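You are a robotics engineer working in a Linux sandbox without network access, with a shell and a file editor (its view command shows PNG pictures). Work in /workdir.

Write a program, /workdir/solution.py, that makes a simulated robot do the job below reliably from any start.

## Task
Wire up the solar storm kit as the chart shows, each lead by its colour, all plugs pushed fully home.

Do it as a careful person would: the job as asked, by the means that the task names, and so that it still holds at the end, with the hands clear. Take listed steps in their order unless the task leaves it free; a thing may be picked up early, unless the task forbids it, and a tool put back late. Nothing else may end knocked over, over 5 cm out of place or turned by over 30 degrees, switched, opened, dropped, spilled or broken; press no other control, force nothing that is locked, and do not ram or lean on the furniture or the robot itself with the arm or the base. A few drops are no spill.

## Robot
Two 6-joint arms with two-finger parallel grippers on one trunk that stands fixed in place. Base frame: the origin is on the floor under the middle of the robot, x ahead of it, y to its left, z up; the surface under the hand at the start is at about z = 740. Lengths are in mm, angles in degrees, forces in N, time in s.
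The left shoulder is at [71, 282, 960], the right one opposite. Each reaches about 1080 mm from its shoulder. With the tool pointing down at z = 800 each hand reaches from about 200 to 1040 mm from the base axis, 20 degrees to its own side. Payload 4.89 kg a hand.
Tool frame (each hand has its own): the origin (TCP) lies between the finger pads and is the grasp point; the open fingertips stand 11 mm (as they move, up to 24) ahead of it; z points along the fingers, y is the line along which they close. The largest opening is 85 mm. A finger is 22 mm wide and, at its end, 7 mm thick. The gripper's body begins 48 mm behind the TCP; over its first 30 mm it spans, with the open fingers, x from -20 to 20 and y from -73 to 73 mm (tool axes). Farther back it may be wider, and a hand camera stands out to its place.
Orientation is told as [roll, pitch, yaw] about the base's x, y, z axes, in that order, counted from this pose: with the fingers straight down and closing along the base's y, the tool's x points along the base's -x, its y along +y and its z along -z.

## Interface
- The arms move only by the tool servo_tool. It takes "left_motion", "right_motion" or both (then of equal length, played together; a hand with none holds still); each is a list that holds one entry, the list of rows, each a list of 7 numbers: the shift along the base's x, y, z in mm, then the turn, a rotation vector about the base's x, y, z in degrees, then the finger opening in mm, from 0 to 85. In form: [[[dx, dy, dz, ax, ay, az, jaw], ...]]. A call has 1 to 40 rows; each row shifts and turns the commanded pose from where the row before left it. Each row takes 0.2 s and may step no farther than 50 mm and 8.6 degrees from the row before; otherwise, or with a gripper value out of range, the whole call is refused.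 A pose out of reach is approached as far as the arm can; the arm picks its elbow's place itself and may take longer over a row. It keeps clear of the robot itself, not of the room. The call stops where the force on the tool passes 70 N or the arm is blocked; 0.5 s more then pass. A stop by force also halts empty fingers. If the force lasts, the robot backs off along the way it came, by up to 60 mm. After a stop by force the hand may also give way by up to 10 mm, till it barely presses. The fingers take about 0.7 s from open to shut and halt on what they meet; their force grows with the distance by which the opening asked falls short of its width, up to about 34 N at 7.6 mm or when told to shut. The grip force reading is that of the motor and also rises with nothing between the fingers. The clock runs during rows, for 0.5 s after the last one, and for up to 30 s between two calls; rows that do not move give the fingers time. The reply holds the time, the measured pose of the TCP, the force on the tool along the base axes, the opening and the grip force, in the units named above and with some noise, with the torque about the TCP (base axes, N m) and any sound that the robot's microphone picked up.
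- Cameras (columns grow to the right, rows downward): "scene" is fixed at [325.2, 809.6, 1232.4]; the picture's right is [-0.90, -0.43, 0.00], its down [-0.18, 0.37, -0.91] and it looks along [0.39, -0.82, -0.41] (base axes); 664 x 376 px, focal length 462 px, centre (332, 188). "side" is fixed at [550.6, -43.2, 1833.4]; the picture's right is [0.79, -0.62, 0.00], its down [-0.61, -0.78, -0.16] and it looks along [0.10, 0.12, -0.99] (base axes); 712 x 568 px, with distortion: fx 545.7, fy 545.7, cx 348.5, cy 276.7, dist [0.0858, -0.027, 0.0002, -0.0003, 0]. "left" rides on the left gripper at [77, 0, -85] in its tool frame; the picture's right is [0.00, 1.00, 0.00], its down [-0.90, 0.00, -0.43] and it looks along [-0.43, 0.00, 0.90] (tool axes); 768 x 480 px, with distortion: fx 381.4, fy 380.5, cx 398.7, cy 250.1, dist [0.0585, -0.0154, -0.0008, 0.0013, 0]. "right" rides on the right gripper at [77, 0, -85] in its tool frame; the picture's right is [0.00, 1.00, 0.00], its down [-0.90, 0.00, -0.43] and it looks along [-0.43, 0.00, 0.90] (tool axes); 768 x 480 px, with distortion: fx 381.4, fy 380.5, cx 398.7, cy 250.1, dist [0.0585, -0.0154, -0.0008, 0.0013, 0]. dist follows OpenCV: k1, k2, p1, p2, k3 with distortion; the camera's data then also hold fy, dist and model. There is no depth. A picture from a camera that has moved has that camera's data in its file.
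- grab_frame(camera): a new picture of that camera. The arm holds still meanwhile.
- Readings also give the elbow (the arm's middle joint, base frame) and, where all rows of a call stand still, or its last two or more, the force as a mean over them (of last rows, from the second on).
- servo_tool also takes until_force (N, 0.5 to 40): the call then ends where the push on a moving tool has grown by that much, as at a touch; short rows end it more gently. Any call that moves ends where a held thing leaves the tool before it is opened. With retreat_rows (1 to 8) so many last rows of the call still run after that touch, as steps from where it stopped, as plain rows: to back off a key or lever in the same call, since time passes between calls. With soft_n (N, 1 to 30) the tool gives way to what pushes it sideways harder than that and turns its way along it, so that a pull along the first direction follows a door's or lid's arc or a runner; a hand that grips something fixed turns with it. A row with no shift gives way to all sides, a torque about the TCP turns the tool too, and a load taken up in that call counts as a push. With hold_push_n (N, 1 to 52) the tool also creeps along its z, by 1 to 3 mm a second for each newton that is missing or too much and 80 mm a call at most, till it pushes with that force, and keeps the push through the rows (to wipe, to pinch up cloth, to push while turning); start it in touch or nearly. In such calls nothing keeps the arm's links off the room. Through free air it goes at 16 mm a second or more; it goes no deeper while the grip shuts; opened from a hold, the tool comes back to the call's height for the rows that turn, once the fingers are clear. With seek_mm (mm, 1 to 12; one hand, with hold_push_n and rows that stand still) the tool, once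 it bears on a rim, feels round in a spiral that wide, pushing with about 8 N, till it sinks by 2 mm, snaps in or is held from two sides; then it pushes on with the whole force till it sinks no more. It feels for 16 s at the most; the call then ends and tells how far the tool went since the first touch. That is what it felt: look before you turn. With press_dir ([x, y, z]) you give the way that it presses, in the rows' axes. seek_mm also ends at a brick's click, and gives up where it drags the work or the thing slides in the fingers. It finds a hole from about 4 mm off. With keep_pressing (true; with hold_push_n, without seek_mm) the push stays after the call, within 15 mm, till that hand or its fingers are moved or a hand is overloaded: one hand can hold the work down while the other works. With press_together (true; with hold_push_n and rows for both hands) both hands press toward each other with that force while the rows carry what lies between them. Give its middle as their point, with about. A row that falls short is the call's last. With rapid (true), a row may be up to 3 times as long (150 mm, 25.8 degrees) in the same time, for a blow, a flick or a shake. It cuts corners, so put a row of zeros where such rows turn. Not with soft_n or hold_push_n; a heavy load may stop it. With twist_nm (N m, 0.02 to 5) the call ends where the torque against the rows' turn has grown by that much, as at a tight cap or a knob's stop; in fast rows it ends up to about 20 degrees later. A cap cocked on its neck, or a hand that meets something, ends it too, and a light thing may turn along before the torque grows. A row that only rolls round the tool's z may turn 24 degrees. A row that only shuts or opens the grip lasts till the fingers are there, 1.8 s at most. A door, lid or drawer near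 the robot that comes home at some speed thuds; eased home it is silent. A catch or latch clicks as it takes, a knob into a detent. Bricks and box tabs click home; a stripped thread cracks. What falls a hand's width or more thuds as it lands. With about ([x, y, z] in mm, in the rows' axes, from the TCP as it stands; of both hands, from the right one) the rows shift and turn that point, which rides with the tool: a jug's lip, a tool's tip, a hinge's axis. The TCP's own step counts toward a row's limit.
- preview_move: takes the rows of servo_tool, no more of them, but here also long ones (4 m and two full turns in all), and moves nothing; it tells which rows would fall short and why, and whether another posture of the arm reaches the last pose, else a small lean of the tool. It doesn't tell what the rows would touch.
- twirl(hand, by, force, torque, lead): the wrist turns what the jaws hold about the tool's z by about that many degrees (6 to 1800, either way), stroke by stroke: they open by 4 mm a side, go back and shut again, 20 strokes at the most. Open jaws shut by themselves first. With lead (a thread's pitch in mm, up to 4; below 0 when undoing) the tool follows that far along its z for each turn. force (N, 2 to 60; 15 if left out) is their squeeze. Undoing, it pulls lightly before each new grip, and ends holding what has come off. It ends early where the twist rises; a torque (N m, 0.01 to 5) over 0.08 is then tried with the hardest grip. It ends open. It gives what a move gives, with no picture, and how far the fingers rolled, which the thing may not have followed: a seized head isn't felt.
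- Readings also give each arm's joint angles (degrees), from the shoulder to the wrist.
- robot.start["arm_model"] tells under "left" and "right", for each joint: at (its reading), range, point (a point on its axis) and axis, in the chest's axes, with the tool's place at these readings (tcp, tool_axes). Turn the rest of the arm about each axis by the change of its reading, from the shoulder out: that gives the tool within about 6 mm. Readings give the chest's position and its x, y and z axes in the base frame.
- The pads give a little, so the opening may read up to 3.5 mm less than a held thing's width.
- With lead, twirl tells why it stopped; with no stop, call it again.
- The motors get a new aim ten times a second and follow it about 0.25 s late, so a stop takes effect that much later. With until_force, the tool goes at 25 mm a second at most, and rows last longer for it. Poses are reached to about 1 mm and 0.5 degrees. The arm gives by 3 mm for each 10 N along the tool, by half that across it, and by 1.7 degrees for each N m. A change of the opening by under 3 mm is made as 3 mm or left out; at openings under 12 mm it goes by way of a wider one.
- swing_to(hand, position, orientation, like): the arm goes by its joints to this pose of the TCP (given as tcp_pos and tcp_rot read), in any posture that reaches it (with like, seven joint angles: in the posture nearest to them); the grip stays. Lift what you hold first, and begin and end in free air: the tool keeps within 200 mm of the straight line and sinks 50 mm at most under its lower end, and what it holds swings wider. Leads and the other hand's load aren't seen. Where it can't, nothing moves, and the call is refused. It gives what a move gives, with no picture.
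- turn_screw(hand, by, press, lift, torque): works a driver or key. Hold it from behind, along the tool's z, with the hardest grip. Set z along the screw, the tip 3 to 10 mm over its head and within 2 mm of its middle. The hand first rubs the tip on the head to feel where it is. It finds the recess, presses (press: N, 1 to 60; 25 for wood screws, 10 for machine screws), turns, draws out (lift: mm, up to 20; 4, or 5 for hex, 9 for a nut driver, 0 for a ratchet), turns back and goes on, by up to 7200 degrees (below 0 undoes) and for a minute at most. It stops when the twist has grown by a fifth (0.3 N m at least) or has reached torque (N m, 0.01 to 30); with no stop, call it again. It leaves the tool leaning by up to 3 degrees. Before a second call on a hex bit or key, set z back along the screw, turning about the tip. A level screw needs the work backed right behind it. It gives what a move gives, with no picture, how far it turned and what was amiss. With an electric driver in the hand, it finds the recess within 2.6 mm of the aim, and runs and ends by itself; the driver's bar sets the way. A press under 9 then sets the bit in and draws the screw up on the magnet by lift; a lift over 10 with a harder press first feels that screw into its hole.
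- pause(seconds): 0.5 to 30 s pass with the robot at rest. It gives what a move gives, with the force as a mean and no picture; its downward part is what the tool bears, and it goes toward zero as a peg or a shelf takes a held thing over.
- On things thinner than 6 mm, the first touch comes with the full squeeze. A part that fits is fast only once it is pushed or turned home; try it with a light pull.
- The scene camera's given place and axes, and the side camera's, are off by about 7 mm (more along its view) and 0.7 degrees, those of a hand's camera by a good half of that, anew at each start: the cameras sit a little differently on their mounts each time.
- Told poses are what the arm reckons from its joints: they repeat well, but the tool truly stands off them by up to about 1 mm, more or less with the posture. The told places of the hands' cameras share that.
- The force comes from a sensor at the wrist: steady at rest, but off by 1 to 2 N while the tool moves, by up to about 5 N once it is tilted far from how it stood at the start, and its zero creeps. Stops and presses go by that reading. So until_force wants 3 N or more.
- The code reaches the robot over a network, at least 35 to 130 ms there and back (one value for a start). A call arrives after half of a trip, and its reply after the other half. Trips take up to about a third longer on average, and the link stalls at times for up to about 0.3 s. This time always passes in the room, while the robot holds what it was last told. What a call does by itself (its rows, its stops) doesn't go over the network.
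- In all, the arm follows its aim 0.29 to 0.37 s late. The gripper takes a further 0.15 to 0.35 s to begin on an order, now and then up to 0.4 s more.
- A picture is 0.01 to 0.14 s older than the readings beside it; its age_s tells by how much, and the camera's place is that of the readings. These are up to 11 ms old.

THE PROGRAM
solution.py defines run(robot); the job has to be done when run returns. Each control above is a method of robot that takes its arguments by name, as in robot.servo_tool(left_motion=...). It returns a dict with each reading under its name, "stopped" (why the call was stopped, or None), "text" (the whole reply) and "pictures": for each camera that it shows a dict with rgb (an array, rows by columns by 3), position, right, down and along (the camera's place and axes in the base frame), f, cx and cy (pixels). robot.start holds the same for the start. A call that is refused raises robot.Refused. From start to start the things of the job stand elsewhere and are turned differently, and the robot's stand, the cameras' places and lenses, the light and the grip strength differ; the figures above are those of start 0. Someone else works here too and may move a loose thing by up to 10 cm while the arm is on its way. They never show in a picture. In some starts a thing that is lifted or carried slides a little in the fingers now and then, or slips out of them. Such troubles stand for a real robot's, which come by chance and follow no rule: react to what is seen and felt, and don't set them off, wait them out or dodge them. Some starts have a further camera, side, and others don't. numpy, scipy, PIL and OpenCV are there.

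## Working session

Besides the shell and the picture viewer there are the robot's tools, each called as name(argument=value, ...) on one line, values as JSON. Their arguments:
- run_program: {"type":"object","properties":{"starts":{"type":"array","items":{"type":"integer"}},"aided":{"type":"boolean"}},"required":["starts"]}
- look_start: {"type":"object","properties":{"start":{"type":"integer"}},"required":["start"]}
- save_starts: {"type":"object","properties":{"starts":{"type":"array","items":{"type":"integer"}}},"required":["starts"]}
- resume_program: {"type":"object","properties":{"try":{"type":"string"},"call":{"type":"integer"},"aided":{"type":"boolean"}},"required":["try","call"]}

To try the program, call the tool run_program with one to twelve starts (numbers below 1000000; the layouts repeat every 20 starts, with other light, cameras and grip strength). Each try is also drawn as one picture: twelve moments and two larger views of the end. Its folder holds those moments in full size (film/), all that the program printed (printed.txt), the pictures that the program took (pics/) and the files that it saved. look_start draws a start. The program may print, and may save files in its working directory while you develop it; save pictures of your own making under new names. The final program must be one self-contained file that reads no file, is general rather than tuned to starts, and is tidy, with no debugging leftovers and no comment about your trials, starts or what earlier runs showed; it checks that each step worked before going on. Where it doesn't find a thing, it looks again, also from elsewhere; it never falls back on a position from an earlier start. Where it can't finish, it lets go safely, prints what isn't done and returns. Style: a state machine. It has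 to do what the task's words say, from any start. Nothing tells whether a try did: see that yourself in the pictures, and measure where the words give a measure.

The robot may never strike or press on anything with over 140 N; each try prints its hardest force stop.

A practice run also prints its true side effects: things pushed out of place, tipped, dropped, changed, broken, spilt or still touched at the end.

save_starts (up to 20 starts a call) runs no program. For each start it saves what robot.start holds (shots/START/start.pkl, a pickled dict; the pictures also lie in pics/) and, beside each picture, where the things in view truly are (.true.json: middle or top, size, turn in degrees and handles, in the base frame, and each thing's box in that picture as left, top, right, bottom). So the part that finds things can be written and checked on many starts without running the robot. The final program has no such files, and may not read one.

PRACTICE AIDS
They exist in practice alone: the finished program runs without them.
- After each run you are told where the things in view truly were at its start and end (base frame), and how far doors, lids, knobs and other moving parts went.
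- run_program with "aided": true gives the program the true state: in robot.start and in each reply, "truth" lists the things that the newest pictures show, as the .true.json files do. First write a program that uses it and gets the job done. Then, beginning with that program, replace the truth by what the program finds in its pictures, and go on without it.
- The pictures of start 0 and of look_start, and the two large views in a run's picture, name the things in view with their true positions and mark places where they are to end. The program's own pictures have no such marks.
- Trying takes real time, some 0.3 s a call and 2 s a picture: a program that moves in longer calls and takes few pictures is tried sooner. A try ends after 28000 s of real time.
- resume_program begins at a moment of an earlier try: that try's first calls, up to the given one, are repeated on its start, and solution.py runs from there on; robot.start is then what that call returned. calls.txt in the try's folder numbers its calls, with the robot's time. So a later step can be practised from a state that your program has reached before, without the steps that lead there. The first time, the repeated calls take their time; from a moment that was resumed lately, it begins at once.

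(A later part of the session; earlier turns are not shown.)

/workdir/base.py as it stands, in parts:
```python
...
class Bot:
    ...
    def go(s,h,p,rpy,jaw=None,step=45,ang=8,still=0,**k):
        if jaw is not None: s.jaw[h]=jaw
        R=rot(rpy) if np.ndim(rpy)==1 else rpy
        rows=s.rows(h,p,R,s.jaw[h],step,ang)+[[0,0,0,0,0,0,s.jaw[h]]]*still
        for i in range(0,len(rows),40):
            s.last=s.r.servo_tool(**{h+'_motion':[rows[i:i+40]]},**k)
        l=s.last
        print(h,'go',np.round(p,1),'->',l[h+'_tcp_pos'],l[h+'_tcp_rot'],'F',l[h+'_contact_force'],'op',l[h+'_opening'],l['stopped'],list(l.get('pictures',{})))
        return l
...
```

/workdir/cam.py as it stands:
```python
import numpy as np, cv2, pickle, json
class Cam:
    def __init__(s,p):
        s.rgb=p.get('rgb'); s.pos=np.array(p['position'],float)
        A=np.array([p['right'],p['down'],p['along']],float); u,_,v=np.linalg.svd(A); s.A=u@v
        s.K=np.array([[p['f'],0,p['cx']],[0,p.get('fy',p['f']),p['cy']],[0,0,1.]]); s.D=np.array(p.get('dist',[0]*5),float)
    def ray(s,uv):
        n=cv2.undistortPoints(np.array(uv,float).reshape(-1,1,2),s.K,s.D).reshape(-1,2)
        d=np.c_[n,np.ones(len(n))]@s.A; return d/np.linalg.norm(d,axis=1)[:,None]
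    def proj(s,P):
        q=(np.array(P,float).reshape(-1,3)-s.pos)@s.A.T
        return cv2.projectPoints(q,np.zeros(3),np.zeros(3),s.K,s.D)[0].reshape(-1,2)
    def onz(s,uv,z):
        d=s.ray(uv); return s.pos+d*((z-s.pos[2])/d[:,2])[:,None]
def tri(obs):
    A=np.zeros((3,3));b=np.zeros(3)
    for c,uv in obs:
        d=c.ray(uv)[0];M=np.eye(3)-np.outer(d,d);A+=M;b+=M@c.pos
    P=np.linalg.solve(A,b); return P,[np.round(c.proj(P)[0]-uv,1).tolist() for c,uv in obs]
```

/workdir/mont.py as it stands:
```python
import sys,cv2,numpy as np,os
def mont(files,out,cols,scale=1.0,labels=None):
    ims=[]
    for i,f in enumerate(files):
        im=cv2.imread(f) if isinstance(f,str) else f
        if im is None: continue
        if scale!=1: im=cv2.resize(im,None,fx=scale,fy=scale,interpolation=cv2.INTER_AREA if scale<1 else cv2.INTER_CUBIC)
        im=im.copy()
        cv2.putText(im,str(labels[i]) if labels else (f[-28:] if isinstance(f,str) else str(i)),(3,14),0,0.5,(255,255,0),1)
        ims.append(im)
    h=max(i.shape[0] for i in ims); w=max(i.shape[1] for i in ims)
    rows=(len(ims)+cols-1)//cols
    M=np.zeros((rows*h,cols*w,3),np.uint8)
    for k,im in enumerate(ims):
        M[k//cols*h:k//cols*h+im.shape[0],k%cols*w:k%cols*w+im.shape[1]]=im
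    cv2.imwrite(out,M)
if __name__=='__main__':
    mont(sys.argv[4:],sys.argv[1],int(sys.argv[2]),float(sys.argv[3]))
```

resume_program(try="003_start0", call=13, aided=true)

```text
start 0: the program ran to its end; ended at 134 s after 80 calls; force stops 0; side effects: solar blue lead a is still touched; picture: runs/005_start0/film.png
truly, at the start (base frame, mm): red lead middle [515.0, 213.0, 741.0]; red plug middle [581.0, 324.0, 747.0], turned -53.0 degrees; red plug middle [635.0, 231.0, 747.0], turned -55.0 degrees; yellow lead middle [585.0, 140.0, 744.0]; yellow plug middle [709.0, 163.0, 746.0], turned -105.0 degrees; yellow plug middle [682.0, 62.0, 746.0], turned -105.0 degrees; white lead middle [593.0, 80.0, 744.0]; white plug middle [715.0, 102.0, 746.0], turned -104.0 degrees; white plug middle [690.0, 1.0, 746.0], turned -104.0 degrees; green lead middle [588.0, -117.0, 743.0]; green plug middle [708.0, -84.0, 746.0], turned -99.0 degrees; green plug middle [692.0, -186.0, 746.0], turned -99.0 degrees; blue lead middle [638.0, -275.0, 743.0]; blue plug middle [761.0, -260.0, 746.0], turned -107.0 degrees; blue plug middle [730.0, -359.0, 746.0], turned -107.0 degrees
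truly, at the end (base frame, mm): red lead middle [515.0, 213.0, 741.0]; red plug middle [581.0, 324.0, 747.0], turned -53.0 degrees; red plug middle [635.0, 231.0, 747.0], turned -55.0 degrees; yellow lead middle [585.0, 140.0, 744.0]; yellow plug middle [709.0, 163.0, 746.0], turned -105.0 degrees; yellow plug middle [682.0, 62.0, 746.0], turned -105.0 degrees; white lead middle [593.0, 80.0, 744.0]; white plug middle [715.0, 102.0, 746.0], turned -104.0 degrees; white plug middle [690.0, 1.0, 746.0], turned -104.0 degrees; green lead middle [588.0, -117.0, 743.0]; green plug middle [708.0, -84.0, 746.0], turned -99.0 degrees; green plug middle [692.0, -186.0, 746.0], turned -99.0 degrees; blue lead middle [660.0, -221.0, 752.0]; blue plug middle [785.0, -139.0, 783.0], turned -76.0 degrees; blue plug middle [733.0, -356.0, 746.0], turned -133.0 degrees
0.1, -15.0, -0.2] [-0.54, -0.13, -0.42] []  []
pushT 68.7 [790.6, -130.2, 808.9] [0.1, -14.8, -0.1] [-10.2, -4.6, 4.9] []  [([793.0, -131.0, 785.0], -1.0, 90)]
outT 71.8 [775.4, -128.5, 806.8] [0.3, -15.0, 0.0] [-0.08, -0.06, -0.21] []  [([778.0, -129.0, 783.0], 0.0, 90)]
-- 2 0 0 0
pre 73.4 [776.0, -128.0, 807.4] [-0.1, -15.3, 0.1] [-0.31, -0.26, -0.41] []  []
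pushT 77.6 [790.1, -130.0, 809.1] [-0.5, -14.8, 0.0] [-10.0, -5.7, 5.2] []  [([793.0, -131.0, 785.0], -1.0, 90)]
outT 80.6 [776.7, -126.1, 805.6] [0.2, -14.7, 0.2] [-0.23, -0.12, -0.3] []  [([779.0, -126.0, 782.0], 0.0, 90)]
-- 0 1.5 0 0
pre 82.3 [775.9, -130.2, 809.0] [0.1, -15.3, -0.2] [-0.41, -0.2, -0.39] []  []
pushT 86.4 [789.6, -130.4, 809.2] [0.1, -14.6, -0.1] [-10.8, -1.7, 0.9] []  [([792.0, -131.0, 785.0], -1.0, 90)]
outT 89.3 [777.2, -130.3, 808.7] [0.1, -15.1, -0.1] [-0.48, 0.01, -0.27] []  [([780.0, -131.0, 785.0], 0.0, 90)]
-- 0 -1.5 0 0
pre 90.9 [775.1, -130.2, 806.5] [-0.2, -15.3, 0.4] [-0.35, -0.36, -0.44] []  []
pushT 95.2 [790.9, -130.3, 808.6] [-0.3, -14.9, -0.2] [-9.6, -1.2, 5.4] []  [([794.0, -131.0, 785.0], -1.0, 91)]
outT 98.3 [776.2, -130.5, 803.5] [0.3, -14.9, 0.1] [-0.4, -0.23, -0.47] []  [([779.0, -131.0, 780.0], 0.0, 91)]
-- 0 0 8 0
pre 99.9 [776.6, -134.2, 808.3] [0.1, -15.0, 7.9] [-0.43, -0.08, -0.42] []  []
pushT 104.1 [788.5, -133.9, 808.7] [-0.1, -14.4, 8.0] [-17.6, 0.0, 4.6] []  [([791.0, -134.0, 785.0], 8.0, 90)]
outT 107.0 [779.3, -134.6, 807.1] [-0.1, -15.4, 8.0] [-0.31, -0.08, -0.61] []  [([782.0, -135.0, 783.0], 8.0, 91)]
-- 0 0 0 8
pre 108.8 [778.2, -130.2, 811.6] [-0.3, -7.2, 0.2] [-0.31, 0.13, -0.67] []  []
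pushT 113.2 [791.8, -130.5, 812.1] [0.0, -6.2, 0.1] [-16.5, -2.2, 5.2] []  [([791.0, -131.0, 788.0], 0.0, 82)]
outT 116.0 [781.9, -130.5, 810.4] [0.4, -7.7, -0.5] [0.02, 0.01, -0.15] []  [([782.0, -131.0, 786.0], -1.0, 83)]
-- 0 0 0 -8
pre 117.9 [773.7, -130.0, 803.5] [0.0, -23.2, 0.2] [-0.12, -0.33, -0.28] []  []
pushT 122.0 [784.0, -130.3, 805.3] [-0.3, -22.3, 0.1] [-20.3, -4.6, 5.0] []  [([790.0, -131.0, 782.0], 0.0, 98)]
outT 124.7 [777.5, -129.9, 800.9] [0.4, -23.7, -0.1] [-0.43, -0.49, -0.43] []  [([784.0, -130.0, 778.0], 0.0, 100)]
-- 0 0 15 0
pre 126.7 [777.4, -137.8, 807.9] [-0.1, -14.8, 15.2] [-0.33, 0.01, -0.62] []  []
pushT 130.9 [787.6, -136.7, 808.7] [0.1, -14.3, 15.0] [-19.3, 1.3, 4.9] []  [([790.0, -137.0, 785.0], 15.0, 90)]
outT 133.5 [781.7, -139.5, 807.1] [-0.2, -15.7, 14.8] [-0.3, -0.06, -0.25] []  [([785.0, -139.0, 783.0], 14.0, 92)]
```

```bash
cd /workdir; d=$(ls -d runs/* | tail -1); head -c 7500 $d/printed.txt
```

```text
-- 0 0 0 0
pre 19.1 [775.7, -129.1, 807.5] [-0.2, -15.4, 0.2] [-0.43, -0.1, -0.26] []  []
step1 20.7 [776.9, -130.5, 807.7] [0.1, -14.7, -0.4] [-0.51, -0.07, -0.22] []  []
step2 22.3 [777.7, -129.8, 807.7] [-0.4, -14.9, 0.3] [-0.54, -0.1, -0.47] []  []
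step3T 23.8 [778.8, -130.6, 807.2] [0.3, -15.2, 0.1] [-0.57, -0.29, -0.44] []  [([786.0, -131.0, 785.0], 0.0, 91)]
step4 25.5 [779.9, -130.4, 806.8] [0.2, -15.1, -0.5] [-0.68, -1.72, -1.75] []  []
step5 27.0 [780.7, -130.7, 806.9] [-0.3, -14.7, 0.4] [-1.72, -2.31, -3.7] []  []
step6T 28.6 [781.2, -130.6, 807.0] [-0.2, -14.7, -0.3] [-3.18, -2.45, -4.23] []  [([789.0, -131.0, 785.0], 0.0, 90)]
step7 30.3 [782.3, -130.5, 806.8] [0.0, -14.9, -0.1] [-5.12, -4.78, -5.72] []  []
step8 31.8 [783.3, -130.3, 807.1] [-0.1, -14.8, -0.1] [-6.29, -5.31, -6.53] []  []
step9T 33.4 [784.0, -130.5, 806.9] [0.0, -14.7, 0.1] [-7.49, -6.03, -6.41] []  [([791.0, -131.0, 785.0], 0.0, 90)]
step10 35.0 [784.8, -130.1, 806.8] [-0.2, -15.0, -0.2] [-9.67, -6.32, -8.21] []  []
step11 36.6 [787.2, -130.5, 807.0] [0.1, -14.7, 0.1] [-10.29, -6.6, -9.7] []  []
step12T 38.1 [787.5, -130.4, 806.9] [-0.2, -14.9, 0.3] [-10.14, -8.74, -10.01] ['heard: snap']  [([795.0, -131.0, 785.0], 0.0, 90)]
step13 39.8 [788.7, -130.4, 807.0] [0.2, -15.2, -0.2] [-10.58, -7.41, -11.42] []  []
step14 41.3 [788.9, -130.3, 807.2] [0.0, -14.7, 0.0] [-13.79, -10.05, -10.31] []  []
step15T 42.9 [788.9, -130.3, 807.1] [-0.1, -14.8, 0.2] [-17.26, -9.35, -11.81] []  [([796.0, -131.0, 785.0], 0.0, 90)]
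step16 44.5 [789.0, -130.3, 807.2] [-0.3, -14.7, 0.2] [-27.64, -11.51, -10.02] []  []
step17 46.0 [789.1, -130.3, 807.4] [0.0, -14.3, 0.0] [-37.48, -11.69, -9.75] []  []
step18T 47.6 [793.3, -130.0, 809.0] [-0.1, -15.0, -0.1] [-41.54, -12.39, -6.29] []  [([796.0, -131.0, 785.0], -1.0, 90)]
back16T 49.2 [793.2, -130.0, 809.0] [-0.1, -15.2, -0.1] [-38.68, -12.33, -4.5] []  [([796.0, -131.0, 785.0], -1.0, 90)]
back15 50.9 [793.1, -130.1, 808.9] [0.1, -15.5, 0.0] [-30.13, -10.35, -2.69] []  []
back14T 52.4 [792.9, -130.2, 808.7] [0.3, -16.0, 0.0] [-22.11, -8.96, -3.06] []  [([796.0, -131.0, 785.0], -1.0, 91)]
back13 54.1 [793.1, -130.2, 808.8] [0.2, -15.6, 0.0] [-8.76, -7.6, -3.11] []  []
back12T 55.6 [793.0, -130.2, 808.8] [0.3, -15.6, -0.3] [4.92, -6.06, -3.97] []  [([796.0, -131.0, 785.0], -1.0, 90)]
back11 57.3 [785.3, -129.9, 808.8] [-0.3, -15.4, 0.0] [3.18, -5.83, -0.51] ['heard: pop']  []
back10T 58.8 [785.5, -130.1, 809.1] [0.1, -14.8, 0.1] [0.68, -5.92, 2.46] []  [([788.0, -131.0, 785.0], -1.0, 90)]
back8T 60.5 [784.4, -129.8, 808.6] [0.1, -15.0, 0.1] [2.14, -6.44, 3.68] []  [([787.0, -130.0, 785.0], -1.0, 90)]
outT 62.9 [772.3, -128.8, 804.4] [0.3, -14.8, 0.2] [-0.45, 0.01, -0.37] []  [([775.0, -129.0, 781.0], 0.0, 90)]
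-- 1 0 0 0
pre 64.6 [776.0, -129.0, 807.5] [-0.1, -15.0, -0.2] [-0.54, -0.13, -0.42] []  []
pushT 68.7 [790.6, -130.2, 808.9] [0.1, -14.8, -0.1] [-10.2, -4.6, 4.9] []  [([793.0, -131.0, 785.0], -1.0, 90)]
outT 71.8 [775.4, -128.5, 806.8] [0.3, -15.0, 0.0] [-0.08, -0.06, -0.21] []  [([778.0, -129.0, 783.0], 0.0, 90)]
-- 2 0 0 0
pre 73.4 [776.0, -128.0, 807.4] [-0.1, -15.3, 0.1] [-0.31, -0.26, -0.41] []  []
pushT 77.6 [790.1, -130.0, 809.1] [-0.5, -14.8, 0.0] [-10.0, -5.7, 5.2] []  [([793.0, -131.0, 785.0], -1.0, 90)]
outT 80.6 [776.7, -126.1, 805.6] [0.2, -14.7, 0.2] [-0.23, -0.12, -0.3] []  [([779.0, -126.0, 782.0], 0.0, 90)]
-- 0 1.5 0 0
pre 82.3 [775.9, -130.2, 809.0] [0.1, -15.3, -0.2] [-0.41, -0.2, -0.39] []  []
pushT 86.4 [789.6, -130.4, 809.2] [0.1, -14.6, -0.1] [-10.8, -1.7, 0.9] []  [([792.0, -131.0, 785.0], -1.0, 90)]
outT 89.3 [777.2, -130.3, 808.7] [0.1, -15.1, -0.1] [-0.48, 0.01, -0.27] []  [([780.0, -131.0, 785.0], 0.0, 90)]
-- 0 -1.5 0 0
pre 90.9 [775.1, -130.2, 806.5] [-0.2, -15.3, 0.4] [-0.35, -0.36, -0.44] []  []
pushT 95.2 [790.9, -130.3, 808.6] [-0.3, -14.9, -0.2] [-9.6, -1.2, 5.4] []  [([794.0, -131.0, 785.0], -1.0, 91)]
outT 98.3 [776.2, -130.5, 803.5] [0.3, -14.9, 0.1] [-0.4, -0.23, -0.47] []  [([779.0, -131.0, 780.0], 0.0, 91)]
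-- 0 0 8 0
pre 99.9 [776.6, -134.2, 808.3] [0.1, -15.0, 7.9] [-0.43, -0.08, -0.42] []  []
pushT 104.1 [788.5, -133.9, 808.7] [-0.1, -14.4, 8.0] [-17.6, 0.0, 4.6] []  [([791.0, -134.0, 785.0], 8.0, 90)]
outT 107.0 [779.3, -134.6, 807.1] [-0.1, -15.4, 8.0] [-0.31, -0.08, -0.61] []  [([782.0, -135.0, 783.0], 8.0, 91)]
-- 0 0 0 8
pre 108.8 [778.2, -130.2, 811.6] [-0.3, -7.2, 0.2] [-0.31, 0.13, -0.67] []  []
pushT 113.2 [791.8, -130.5, 812.1] [0.0, -6.2, 0.1] [-16.5, -2.2, 5.2] []  [([791.0, -131.0, 788.0], 0.0, 82)]
outT 116.0 [781.9, -130.5, 810.4] [0.4, -7.7, -0.5] [0.02, 0.01, -0.15] []  [([782.0, -131.0, 786.0], -1.0, 83)]
-- 0 0 0 -8
pre 117.9 [773.7, -130.0, 803.5] [0.0, -23.2, 0.2] [-0.12, -0.33, -0.28] []  []
pushT 122.0 [784.0, -130.3, 805.3] [-0.3, -22.3, 0.1] [-20.3, -4.6, 5.0] []  [([790.0, -131.0, 782.0], 0.0, 98)]
outT 124.7 [777.5, -129.9, 800.9] [0.4, -23.7, -0.1] [-0.43, -0.49, -0.43] []  [([784.0, -130.0, 778.0], 0.0, 100)]
-- 0 0 15 0
pre 126.7 [777.4, -137.8, 807.9] [-0.1, -14.8, 15.2] [-0.33, 0.01, -0.62] []  []
pushT 130.9 [787.6, -136.7, 808.7] [0.1, -14.3, 15.0] [-19.3, 1.3, 4.9] []  [([790.0, -137.0, 785.0], 15.0, 90)]
outT 133.5 [781.7, -139.5, 807.1] [-0.2, -15.7, 14.8] [-0.3, -0.06, -0.25] []  [([785.0, -139.0, 783.0], 14.0, 92)]
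```

```bash
cd /workdir; cat > col0.py <<'E'
from cam import *
import glob
from mont import mont
pics=[]
for s in range(20):
    S=pickle.load(open(f'shots/{s}/start.pkl','rb'))
    for c in('left','right'): pics.append((s,c,S['pictures'][c]))
H=np.zeros((600,800))
for s,c,p in pics:
    cam=Cam(p); th=json.load(open(f'shots/{s}/pics/000_{c}.true.json'))['things']
    pl=np.array([t['centre'] for t in th if 'plug' in t['name']])
    x0,x1=np.percentile(pl[:,0],50)-60,pl[:,0].max()+15; y0,y1=pl[:,1].min()-20,pl[:,1].max()+20
    g=np.mgrid[x0:x1:1.,y0:y1:1.].reshape(2,-1).T; uv=cam.proj(np.c_[g,np.full(len(g),745)]).round().astype(int)
    ok=(uv[:,0]>=0)&(uv[:,0]<768)&(uv[:,1]>=0)&(uv[:,1]<315); uv=uv[ok]
    px=cv2.GaussianBlur(p['rgb'].astype('f4'),(0,0),0.7)[uv[:,1],uv[:,0]]
    w=np.median(px,0); L=np.log((px+8)/(w+8))
    print(s,c[0],w.round(),end='; ')
    u=L[:,0]-L[:,1]; v=L[:,2]-L[:,1]
    i=((1.5-v)*200).astype(int).clip(0,599); j=((u+2)*200).astype(int).clip(0,799)
    np.add.at(H,(i,j),1)
im=cv2.applyColorMap((np.log1p(H)*40).clip(0,255).astype('u1'),cv2.COLORMAP_INFERNO)
for k in range(0,800,100): cv2.line(im,(k,0),(k,599),(70,70,70)); cv2.putText(im,str(k/200-2),(k,595),0,.4,(255,255,255))
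for k in range(0,600,100): cv2.line(im,(0,k),(799,k),(70,70,70)); cv2.putText(im,str(1.5-k/200),(0,k+12),0,.4,(255,255,255))
cv2.imwrite('v/a.png',im)
E
python3 col0.py
```

```text
0 l [231. 184. 125.]; 0 r [203. 158. 113.]; 1 l [215. 162. 107.]; 1 r [204. 160. 111.]; 2 l [230. 181. 128.]; 2 r [232. 191. 138.]; 3 l [172. 133.  88.]; 3 r [177. 141.  97.]; 4 l [187. 151. 105.]; 4 r [207. 169. 117.]; 5 l [178. 141. 102.]; 5 r [186. 137.  97.]; 6 l [160. 121.  75.]; 6 r [189. 145.  94.]; 7 l [159. 122.  81.]; 7 r [171. 136.  92.]; 8 l [186. 146. 102.]; 8 r [201. 162. 118.]; 9 l [190. 153. 102.]; 9 r [226. 188. 133.]; 10 l [190. 152. 103.]; 10 r [169. 132.  90.]; 11 l [143. 108.  69.]; 11 r [184. 140.  94.]; 12 l [234. 181. 124.]; 12 r [232. 184. 129.]; 13 l [168. 128.  83.]; 13 r [206. 154. 100.]; 14 l [179. 132.  85.]; 14 r [169. 135.  96.]; 15 l [192. 148.  97.]; 15 r [201. 169. 120.]; 16 l [254. 223. 151.]; 16 r [180. 148. 104.]; 17 l [153. 122.  82.]; 17 r [191. 155. 110.]; 18 l [210. 165. 110.]; 18 r [210. 160. 110.]; 19 l [182. 145. 100.]; 19 r [211. 168. 122.]; 
```

View /workdir/v/a.png

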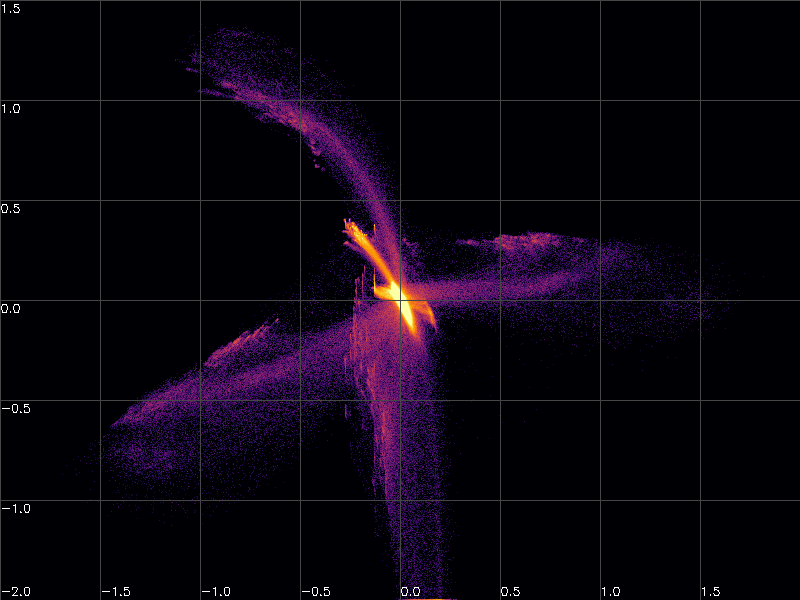

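```bash
cd /workdir; mkdir -p src; cat > src/10_head.py <<'E'
"""Wires up the solar storm kit as its chart shows.

The hand cameras find the row of devices, measure the ten sockets and read the
chart. Then, plug by plug: find it, take it by its sides, carry it to its socket,
push it till it snaps, let go and look whether it sits against the device.
Lengths are in mm, angles in degrees, forces in N; places are in the base frame.
"""
import itertools

import cv2
import numpy as np
from scipy import ndimage
from scipy.optimize import least_squares
from scipy.spatial import cKDTree
from scipy.spatial.transform import Rotation

COLOURS = ("red", "yellow", "white", "green", "blue")
TABLE_Z = 740.0
UP = np.array([0.0, 0.0, 1.0])
FINGERS_DOWN = np.diag([-1.0, 1.0, -1.0])

# The kit: its sockets from left to right, and about how far left of CELL each lies.
SOCKETS = ("PANEL", "BATTERY", "SUN", "CELL", "LOAD", "FEED", "ONE", "TWO", "LAMP", "RADIO")
SOCKET_SPACING = np.array([310.0, 175.0, 48.0, 0.0, -48.0, -148.0, -194.0, -240.0, -349.0, -474.0])
SOCKET_HEIGHT = 46.0


def unit(v):
    return np.asarray(v, float) / np.linalg.norm(v)


def turn(roll=0.0, pitch=0.0, yaw=0.0):
    return Rotation.from_euler("xyz", [roll, pitch, yaw], degrees=True).as_matrix()


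def tool_axes(roll=0.0, pitch=0.0, yaw=0.0):
    return turn(roll, pitch, yaw) @ FINGERS_DOWN


def wrap(angle):
    return (angle + 180.0) % 360.0 - 180.0


def heading(v):
    return np.degrees(np.arctan2(v[1], v[0]))

E
cat > src/20_view.py <<'E'

# ---------------------------------------------------------------- cameras

class View:
    """One picture with its camera's place. `mount` corrects how the camera sits on the hand."""

    def __init__(self, picture, mount=None):
        self.rgb = np.ascontiguousarray(picture["rgb"][..., :3], np.float32)
        self.told_pos = np.array(picture["position"], float)
        u, _, vt = np.linalg.svd(np.array([picture[k] for k in ("right", "down", "along")], float))
        self.told_axes = u @ vt
        self.focal = np.array([picture["f"], picture.get("fy", picture["f"])], float)
        self.centre = np.array([picture["cx"], picture["cy"]], float)
        self.dist = np.array(picture.get("dist", np.zeros(5)), float)
        self.set_mount(np.zeros(6) if mount is None else mount)

    def set_mount(self, mount):
        self.pos = self.told_pos + mount[:3] @ self.told_axes
        self.axes = Rotation.from_rotvec(mount[3:], degrees=True).as_matrix() @ self.told_axes

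    def project(self, points):
        """Pixels of points; those far outside the view get a place well off the picture."""
        q = (np.asarray(points, float) - self.pos) @ self.axes.T
        depth = np.maximum(q[..., 2], 1e-3)
        x, y = np.clip(q[..., 0] / depth, -1.5, 1.5), np.clip(q[..., 1] / depth, -1.0, 1.0)
        k1, k2, p1, p2, k3 = self.dist
        r2 = x * x + y * y
        radial = 1 + r2 * (k1 + r2 * (k2 + r2 * k3))
        bent = np.stack([x * radial + 2 * p1 * x * y + p2 * (r2 + 2 * x * x),
                         y * radial + 2 * p2 * x * y + p1 * (r2 + 2 * y * y)], -1)
        return bent * self.focal + self.centre

    def rays(self, pixels):
        matrix = np.array([[self.focal[0], 0, self.centre[0]], [0, self.focal[1], self.centre[1]], [0, 0, 1]])
        flat = cv2.undistortPoints(np.asarray(pixels, float).reshape(-1, 1, 2), matrix, self.dist)[:, 0]
        rays = np.c_[flat, np.ones(len(flat))] @ self.axes
        return rays / np.linalg.norm(rays, axis=1, keepdims=True)

    def on_plane(self, pixels, point, normal):
        rays = self.rays(pixels)
        return self.pos + rays * (np.dot(point - self.pos, normal) / (rays @ normal))[:, None]

    def sample(self, image, points, outside=0.0):
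        """Values of a picture-sized image where a 2-D grid of points falls."""
        uv = self.project(points).astype(np.float32)
        return cv2.remap(image, uv[..., 0], uv[..., 1], cv2.INTER_LINEAR, borderValue=(outside,) * 4)


def grid(origin, down, across, rows, columns):
    """Points origin + r * down + c * across for all r in rows and c in columns."""
    return (np.asarray(origin, float) + np.multiply.outer(rows, np.asarray(down, float))[:, None]
            + np.multiply.outer(columns, np.asarray(across, float))[None])

E
cat > src/50_arm.py <<'E'

# ---------------------------------------------------------------- arms

class Arm:
    """One arm with its hand camera. `pos`, `axes` and `jaw` are what it was last told."""

    def __init__(self, robot, side):
        self.robot, self.side = robot, side
        self.sign = 1.0 if side == "left" else -1.0
        self.reply = robot.start
        self.pos, self.axes = self.measured()
        self.jaw = 85.0
        self.mount = np.zeros(6)

    def read(self, name):
        return np.array(self.reply[f"{self.side}_{name}"], float)

    def measured(self):
        return self.read("tcp_pos"), tool_axes(*self.read("tcp_rot"))

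    def force(self):
        return self.read("mean force" if f"{self.side}_mean force" in self.reply else "contact_force")

    def heard(self, sound):
        return any(line.startswith("heard") and sound in line for line in self.reply["text"].splitlines())

    def servo(self, rows, **options):
        """Plays the rows; True if they ran to their end."""
        for first in range(0, len(rows), 40):
            self.reply = self.robot.servo_tool(**{f"{self.side}_motion": [rows[first:first + 40]]}, **options)
            if self.reply["stopped"]:
                self.pos, self.axes = self.measured()
                return False
        return True

    def travel(self, poses, jaw=None, step=40.0, rest=0, **options):
        """Goes in straight lines through the poses (place, axes); True if nothing stopped it."""
        self.jaw = self.jaw if jaw is None else float(jaw)
        rows = []
        for pos, axes in poses:
            shift = np.asarray(pos, float) - self.pos
            spin = Rotation.from_matrix(axes @ self.axes.T).as_rotvec(degrees=True)
            count = int(max(1, np.ceil(np.linalg.norm(shift) / step), np.ceil(np.linalg.norm(spin) / 8.0)))
            rows += [[*(shift / count).tolist(), *(spin / count).tolist(), self.jaw]] * count
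            self.pos, self.axes = np.array(pos, float), axes
        return self.servo(rows + [[0.0] * 6 + [self.jaw]] * rest, **options)

    def move(self, pos, axes=None, **options):
        return self.travel([(pos, self.axes if axes is None else axes)], **options)

    def look(self):
        self.reply = self.robot.grab_frame(camera=self.side)
        return View(self.reply["pictures"][self.side], self.mount)

E
cat > src/30_row.py <<'E'

# ---------------------------------------------------------------- the devices

def find_controller(view):
    """The middle of the blue controller's front edge on the table, or None."""
    xs, ys = np.arange(500.0, 1150.0, 2.0), np.arange(-500.0, 700.0, 2.0)
    top = view.sample(view.rgb, grid([0, 0, TABLE_Z], [1, 0, 0], [0, 1, 0], xs, ys)) + 8.0
    blue = (top[..., 2] > 1.4 * top[..., 0]) & (top[..., 2] > 1.15 * top[..., 1])
    blue = cv2.morphologyEx(blue.astype(np.uint8), cv2.MORPH_OPEN, np.ones((3, 21), np.uint8))
    blue = cv2.morphologyEx(blue, cv2.MORPH_CLOSE, np.ones((21, 3), np.uint8))
    labels, _ = ndimage.label(blue)
    for index, (rows, _) in sorted(enumerate(ndimage.find_objects(labels), 1), key=lambda b: b[1][0].start):
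        front = np.flatnonzero((labels[rows.start:rows.start + 5] == index).any(0))
        if len(front) and 130 < 2 * len(front) < 185 and 2 * (rows.stop - rows.start) > 50:
            return np.array([xs[rows.start], ys[front].mean(), TABLE_Z])
    return None

E
cat > dbg.py <<'E'


# ---- development wrapper (not part of the final program)
import pickle as _pickle, time as _time, traceback as _tb
_LOG = []
class _Spy:
    def __init__(s, robot):
        s._r = robot; s.start = robot.start; s.Refused = robot.Refused; s.truth = robot.start.get("truth"); s._keep("start", {}, robot.start)
    def _keep(s, name, k, r):
        e = {a: b for a, b in r.items() if a not in ("pictures", "arm_model")} if isinstance(r, dict) else {"text": r}
        if isinstance(r, dict):
            e["pictures"] = {c: dict(p, rgb=cv2.imencode(".png", np.asarray(p["rgb"], np.uint8))[1]) for c, p in r.get("pictures", {}).items()}
            if r.get("pictures") and "truth" in r: s.truth = r["truth"]
        _LOG.append(dict(call=name, args=k, reply=e, tag=_TAG[0]))
    def __getattr__(s, name):
        f = getattr(s._r, name)
        def g(**k):
            r = f(**k); s._keep(name, k, r); return r
        return g
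_TAG = [""]
_run = run
def run(robot):
    t = _time.time(); c = _time.process_time()
    try: _run(_Spy(robot))
    except Exception: print(_tb.format_exc()[-900:])
    finally:
        _pickle.dump(_LOG, open("log.pkl", "wb"))
        open("time.txt", "w").write("real %.0f cpu %.0f\n" % (_time.time() - t, _time.process_time() - c))
E
cat > exp1.py <<'E'
def run(robot):
    A={s:Arm(robot,s) for s in('left','right')}
    for a in A.values(): a.move([560,a.sign*220,1050],tool_axes(0,-20),rest=1)
    c=None
    for a in A.values():
        v=a.look(); k=find_controller(v); print(k)
        if c is None: c=k
    a=A['left']; _TAG[0]='chart'
    a.move([c[0]-120,c[1]-20,1090],tool_axes(0,-58),rest=1); a.look()
    a.move([c[0]-200,c[1]+300,1000],tool_axes(0,-30))
    _TAG[0]='sock'
    for s,vs in dict(right=[(-430,150,120,0,-35,-20),(-330,190,170,15,-30,20),(-200,140,95,0,-45,0),(-100,170,130,-15,-35,-25)],left=[(30,170,130,15,-35,25),(110,140,95,0,-45,0),(190,190,170,-15,-30,-20),(280,150,120,0,-35,15)]).items():
        a=A[s]
        for y,back,h,ro,pi,ya in vs:
            R=tool_axes(ro,pi,ya); cam=c+[-back,y,h]-back*np.tan(np.radians(ya))*np.array([0,1,0])*0.5
            p=cam-R@[77,0,-85]
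            if a.pos[2]>980: a.move([p[0]-40,p[1],960],R)
            a.move(p,R,rest=1); a.look(); print(s,(p-c).round(),a.reply['stopped'])
        a.move([c[0]-200,c[1]+a.sign*380-80,1000],tool_axes(0,-20))
E
cat src/*.py exp1.py dbg.py > solution.py; python3 -c "
import pickle
exec(open('solution.py').read())
for s in (1,4,7,13,15,16):
    L=pickle.load(open(f'runs/004_start{s}/log.pkl','rb'))
    print(s,[find_controller(View(L[i]['pic'])) for i in (0,1)])
for y,back,h,ro,pi,ya in [(-430,150,120,0,-35,-20),(-330,190,170,15,-30,20),(-200,140,95,0,-45,0),(-100,170,130,-15,-35,-25)]:
    R=tool_axes(ro,pi,ya); print((np.array([-back,y,h])-R@[77,0,-85]).round())
"
```

```text
1 [array([864., 146., 740.]), array([868., 150., 740.])]
4 [None, array([792., 531., 740.])]
7 [array([808.,   9., 740.]), array([816.,   1., 740.])]
13 [array([820., -39., 740.]), array([820., -55., 740.])]
15 [array([868.,  58., 740.]), array([864.,  56., 740.])]
16 [None, array([810., 156., 740.])]
[ -45. -468.   95.]
[ -96. -272.  137.]
[ -25. -200.   89.]
[ -79. -166.  107.]
```

```bash
cd /workdir; python3 -c "
import pickle
exec(open('solution.py').read())
from mont import mont
ims=[]
for s in (4,16,13):
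    L=pickle.load(open(f'runs/004_start{s}/log.pkl','rb'))
    view=View(L[1]['pic'])
    xs, ys = np.arange(500.0, 1150.0, 2.0), np.arange(-500.0, 700.0, 2.0)
    top = view.sample(view.rgb, grid([0, 0, TABLE_Z], [1, 0, 0], [0, 1, 0], xs, ys)) + 8.0
    blue = (top[..., 2] > 1.4 * top[..., 0]) & (top[..., 2] > 1.15 * top[..., 1])
    ims+=[(top-8).astype('u1')[...,::-1],np.dstack([blue*255]*3).astype('u1')]
mont(ims,'v/a.png',2)
"
```

```text
(no output)
```

View /workdir/v/a.png

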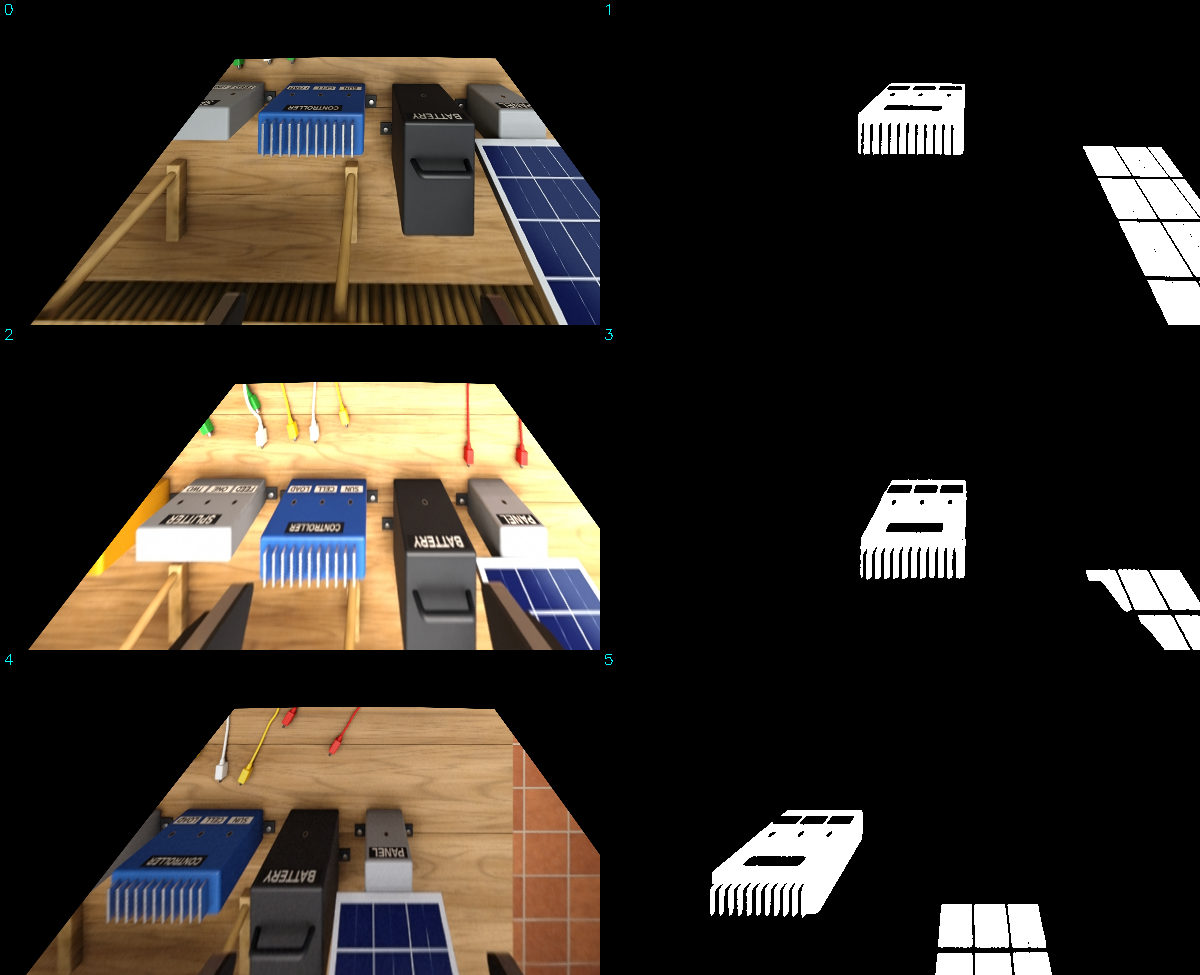

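```bash
cd /workdir; cat > src/30_row.py <<'E'

# ---------------------------------------------------------------- the devices

def find_controller(view):
    """The middle of the blue controller's front edge on the table, or None."""
    xs, ys = np.arange(450.0, 1150.0, 2.0), np.arange(-500.0, 700.0, 2.0)
    red, green, blue = np.moveaxis(view.sample(view.rgb, grid(TABLE_Z * UP, [1, 0, 0], [0, 1, 0], xs, ys)) + 8, -1, 0)
    mask = ((blue > 1.3 * red) & (blue > 1.1 * green) & (green > 1.15 * red)).astype(np.uint8)
    mask = cv2.morphologyEx(mask, cv2.MORPH_CLOSE, np.ones((17, 1), np.uint8))
    mask = cv2.morphologyEx(mask, cv2.MORPH_OPEN, np.ones((9, 21), np.uint8))
    labels, _ = ndimage.label(mask)
    for index, (rows, _) in sorted(enumerate(ndimage.find_objects(labels), 1), key=lambda b: b[1][0].start):
        front = np.flatnonzero((labels[rows.start:rows.start + 4] == index).any(0))
        if 125 < 2 * len(front) < 185 and 2 * (rows.stop - rows.start) > 50:
            return np.array([xs[rows.start], ys[front].mean(), TABLE_Z])
    return None

E
sed -i 's/(-200,140,95,0,-45,0)/(-200,160,100,0,-45,0)/; s/(110,140,95,0,-45,0)/(110,160,100,0,-45,0)/' exp1.py
cat src/*.py exp1.py dbg.py > solution.py; python3 -c "
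import pickle
exec(open('solution.py').read())
for s in (1,4,7,13,15,16):
    L=pickle.load(open(f'runs/004_start{s}/log.pkl','rb'))
    print(s,[find_controller(View(L[i]['pic'])) for i in (0,1)])
"
```

```text
1 [array([866., 147., 740.]), array([868., 150., 740.])]
4 [None, array([666., 151., 740.])]
7 [array([808.,  11., 740.]), array([818.,   0., 740.])]
13 [array([822., -37., 740.]), array([822., -56., 740.])]
15 [array([870.,  60., 740.]), array([866.,  55., 740.])]
16 [None, array([810., 155., 740.])]
```

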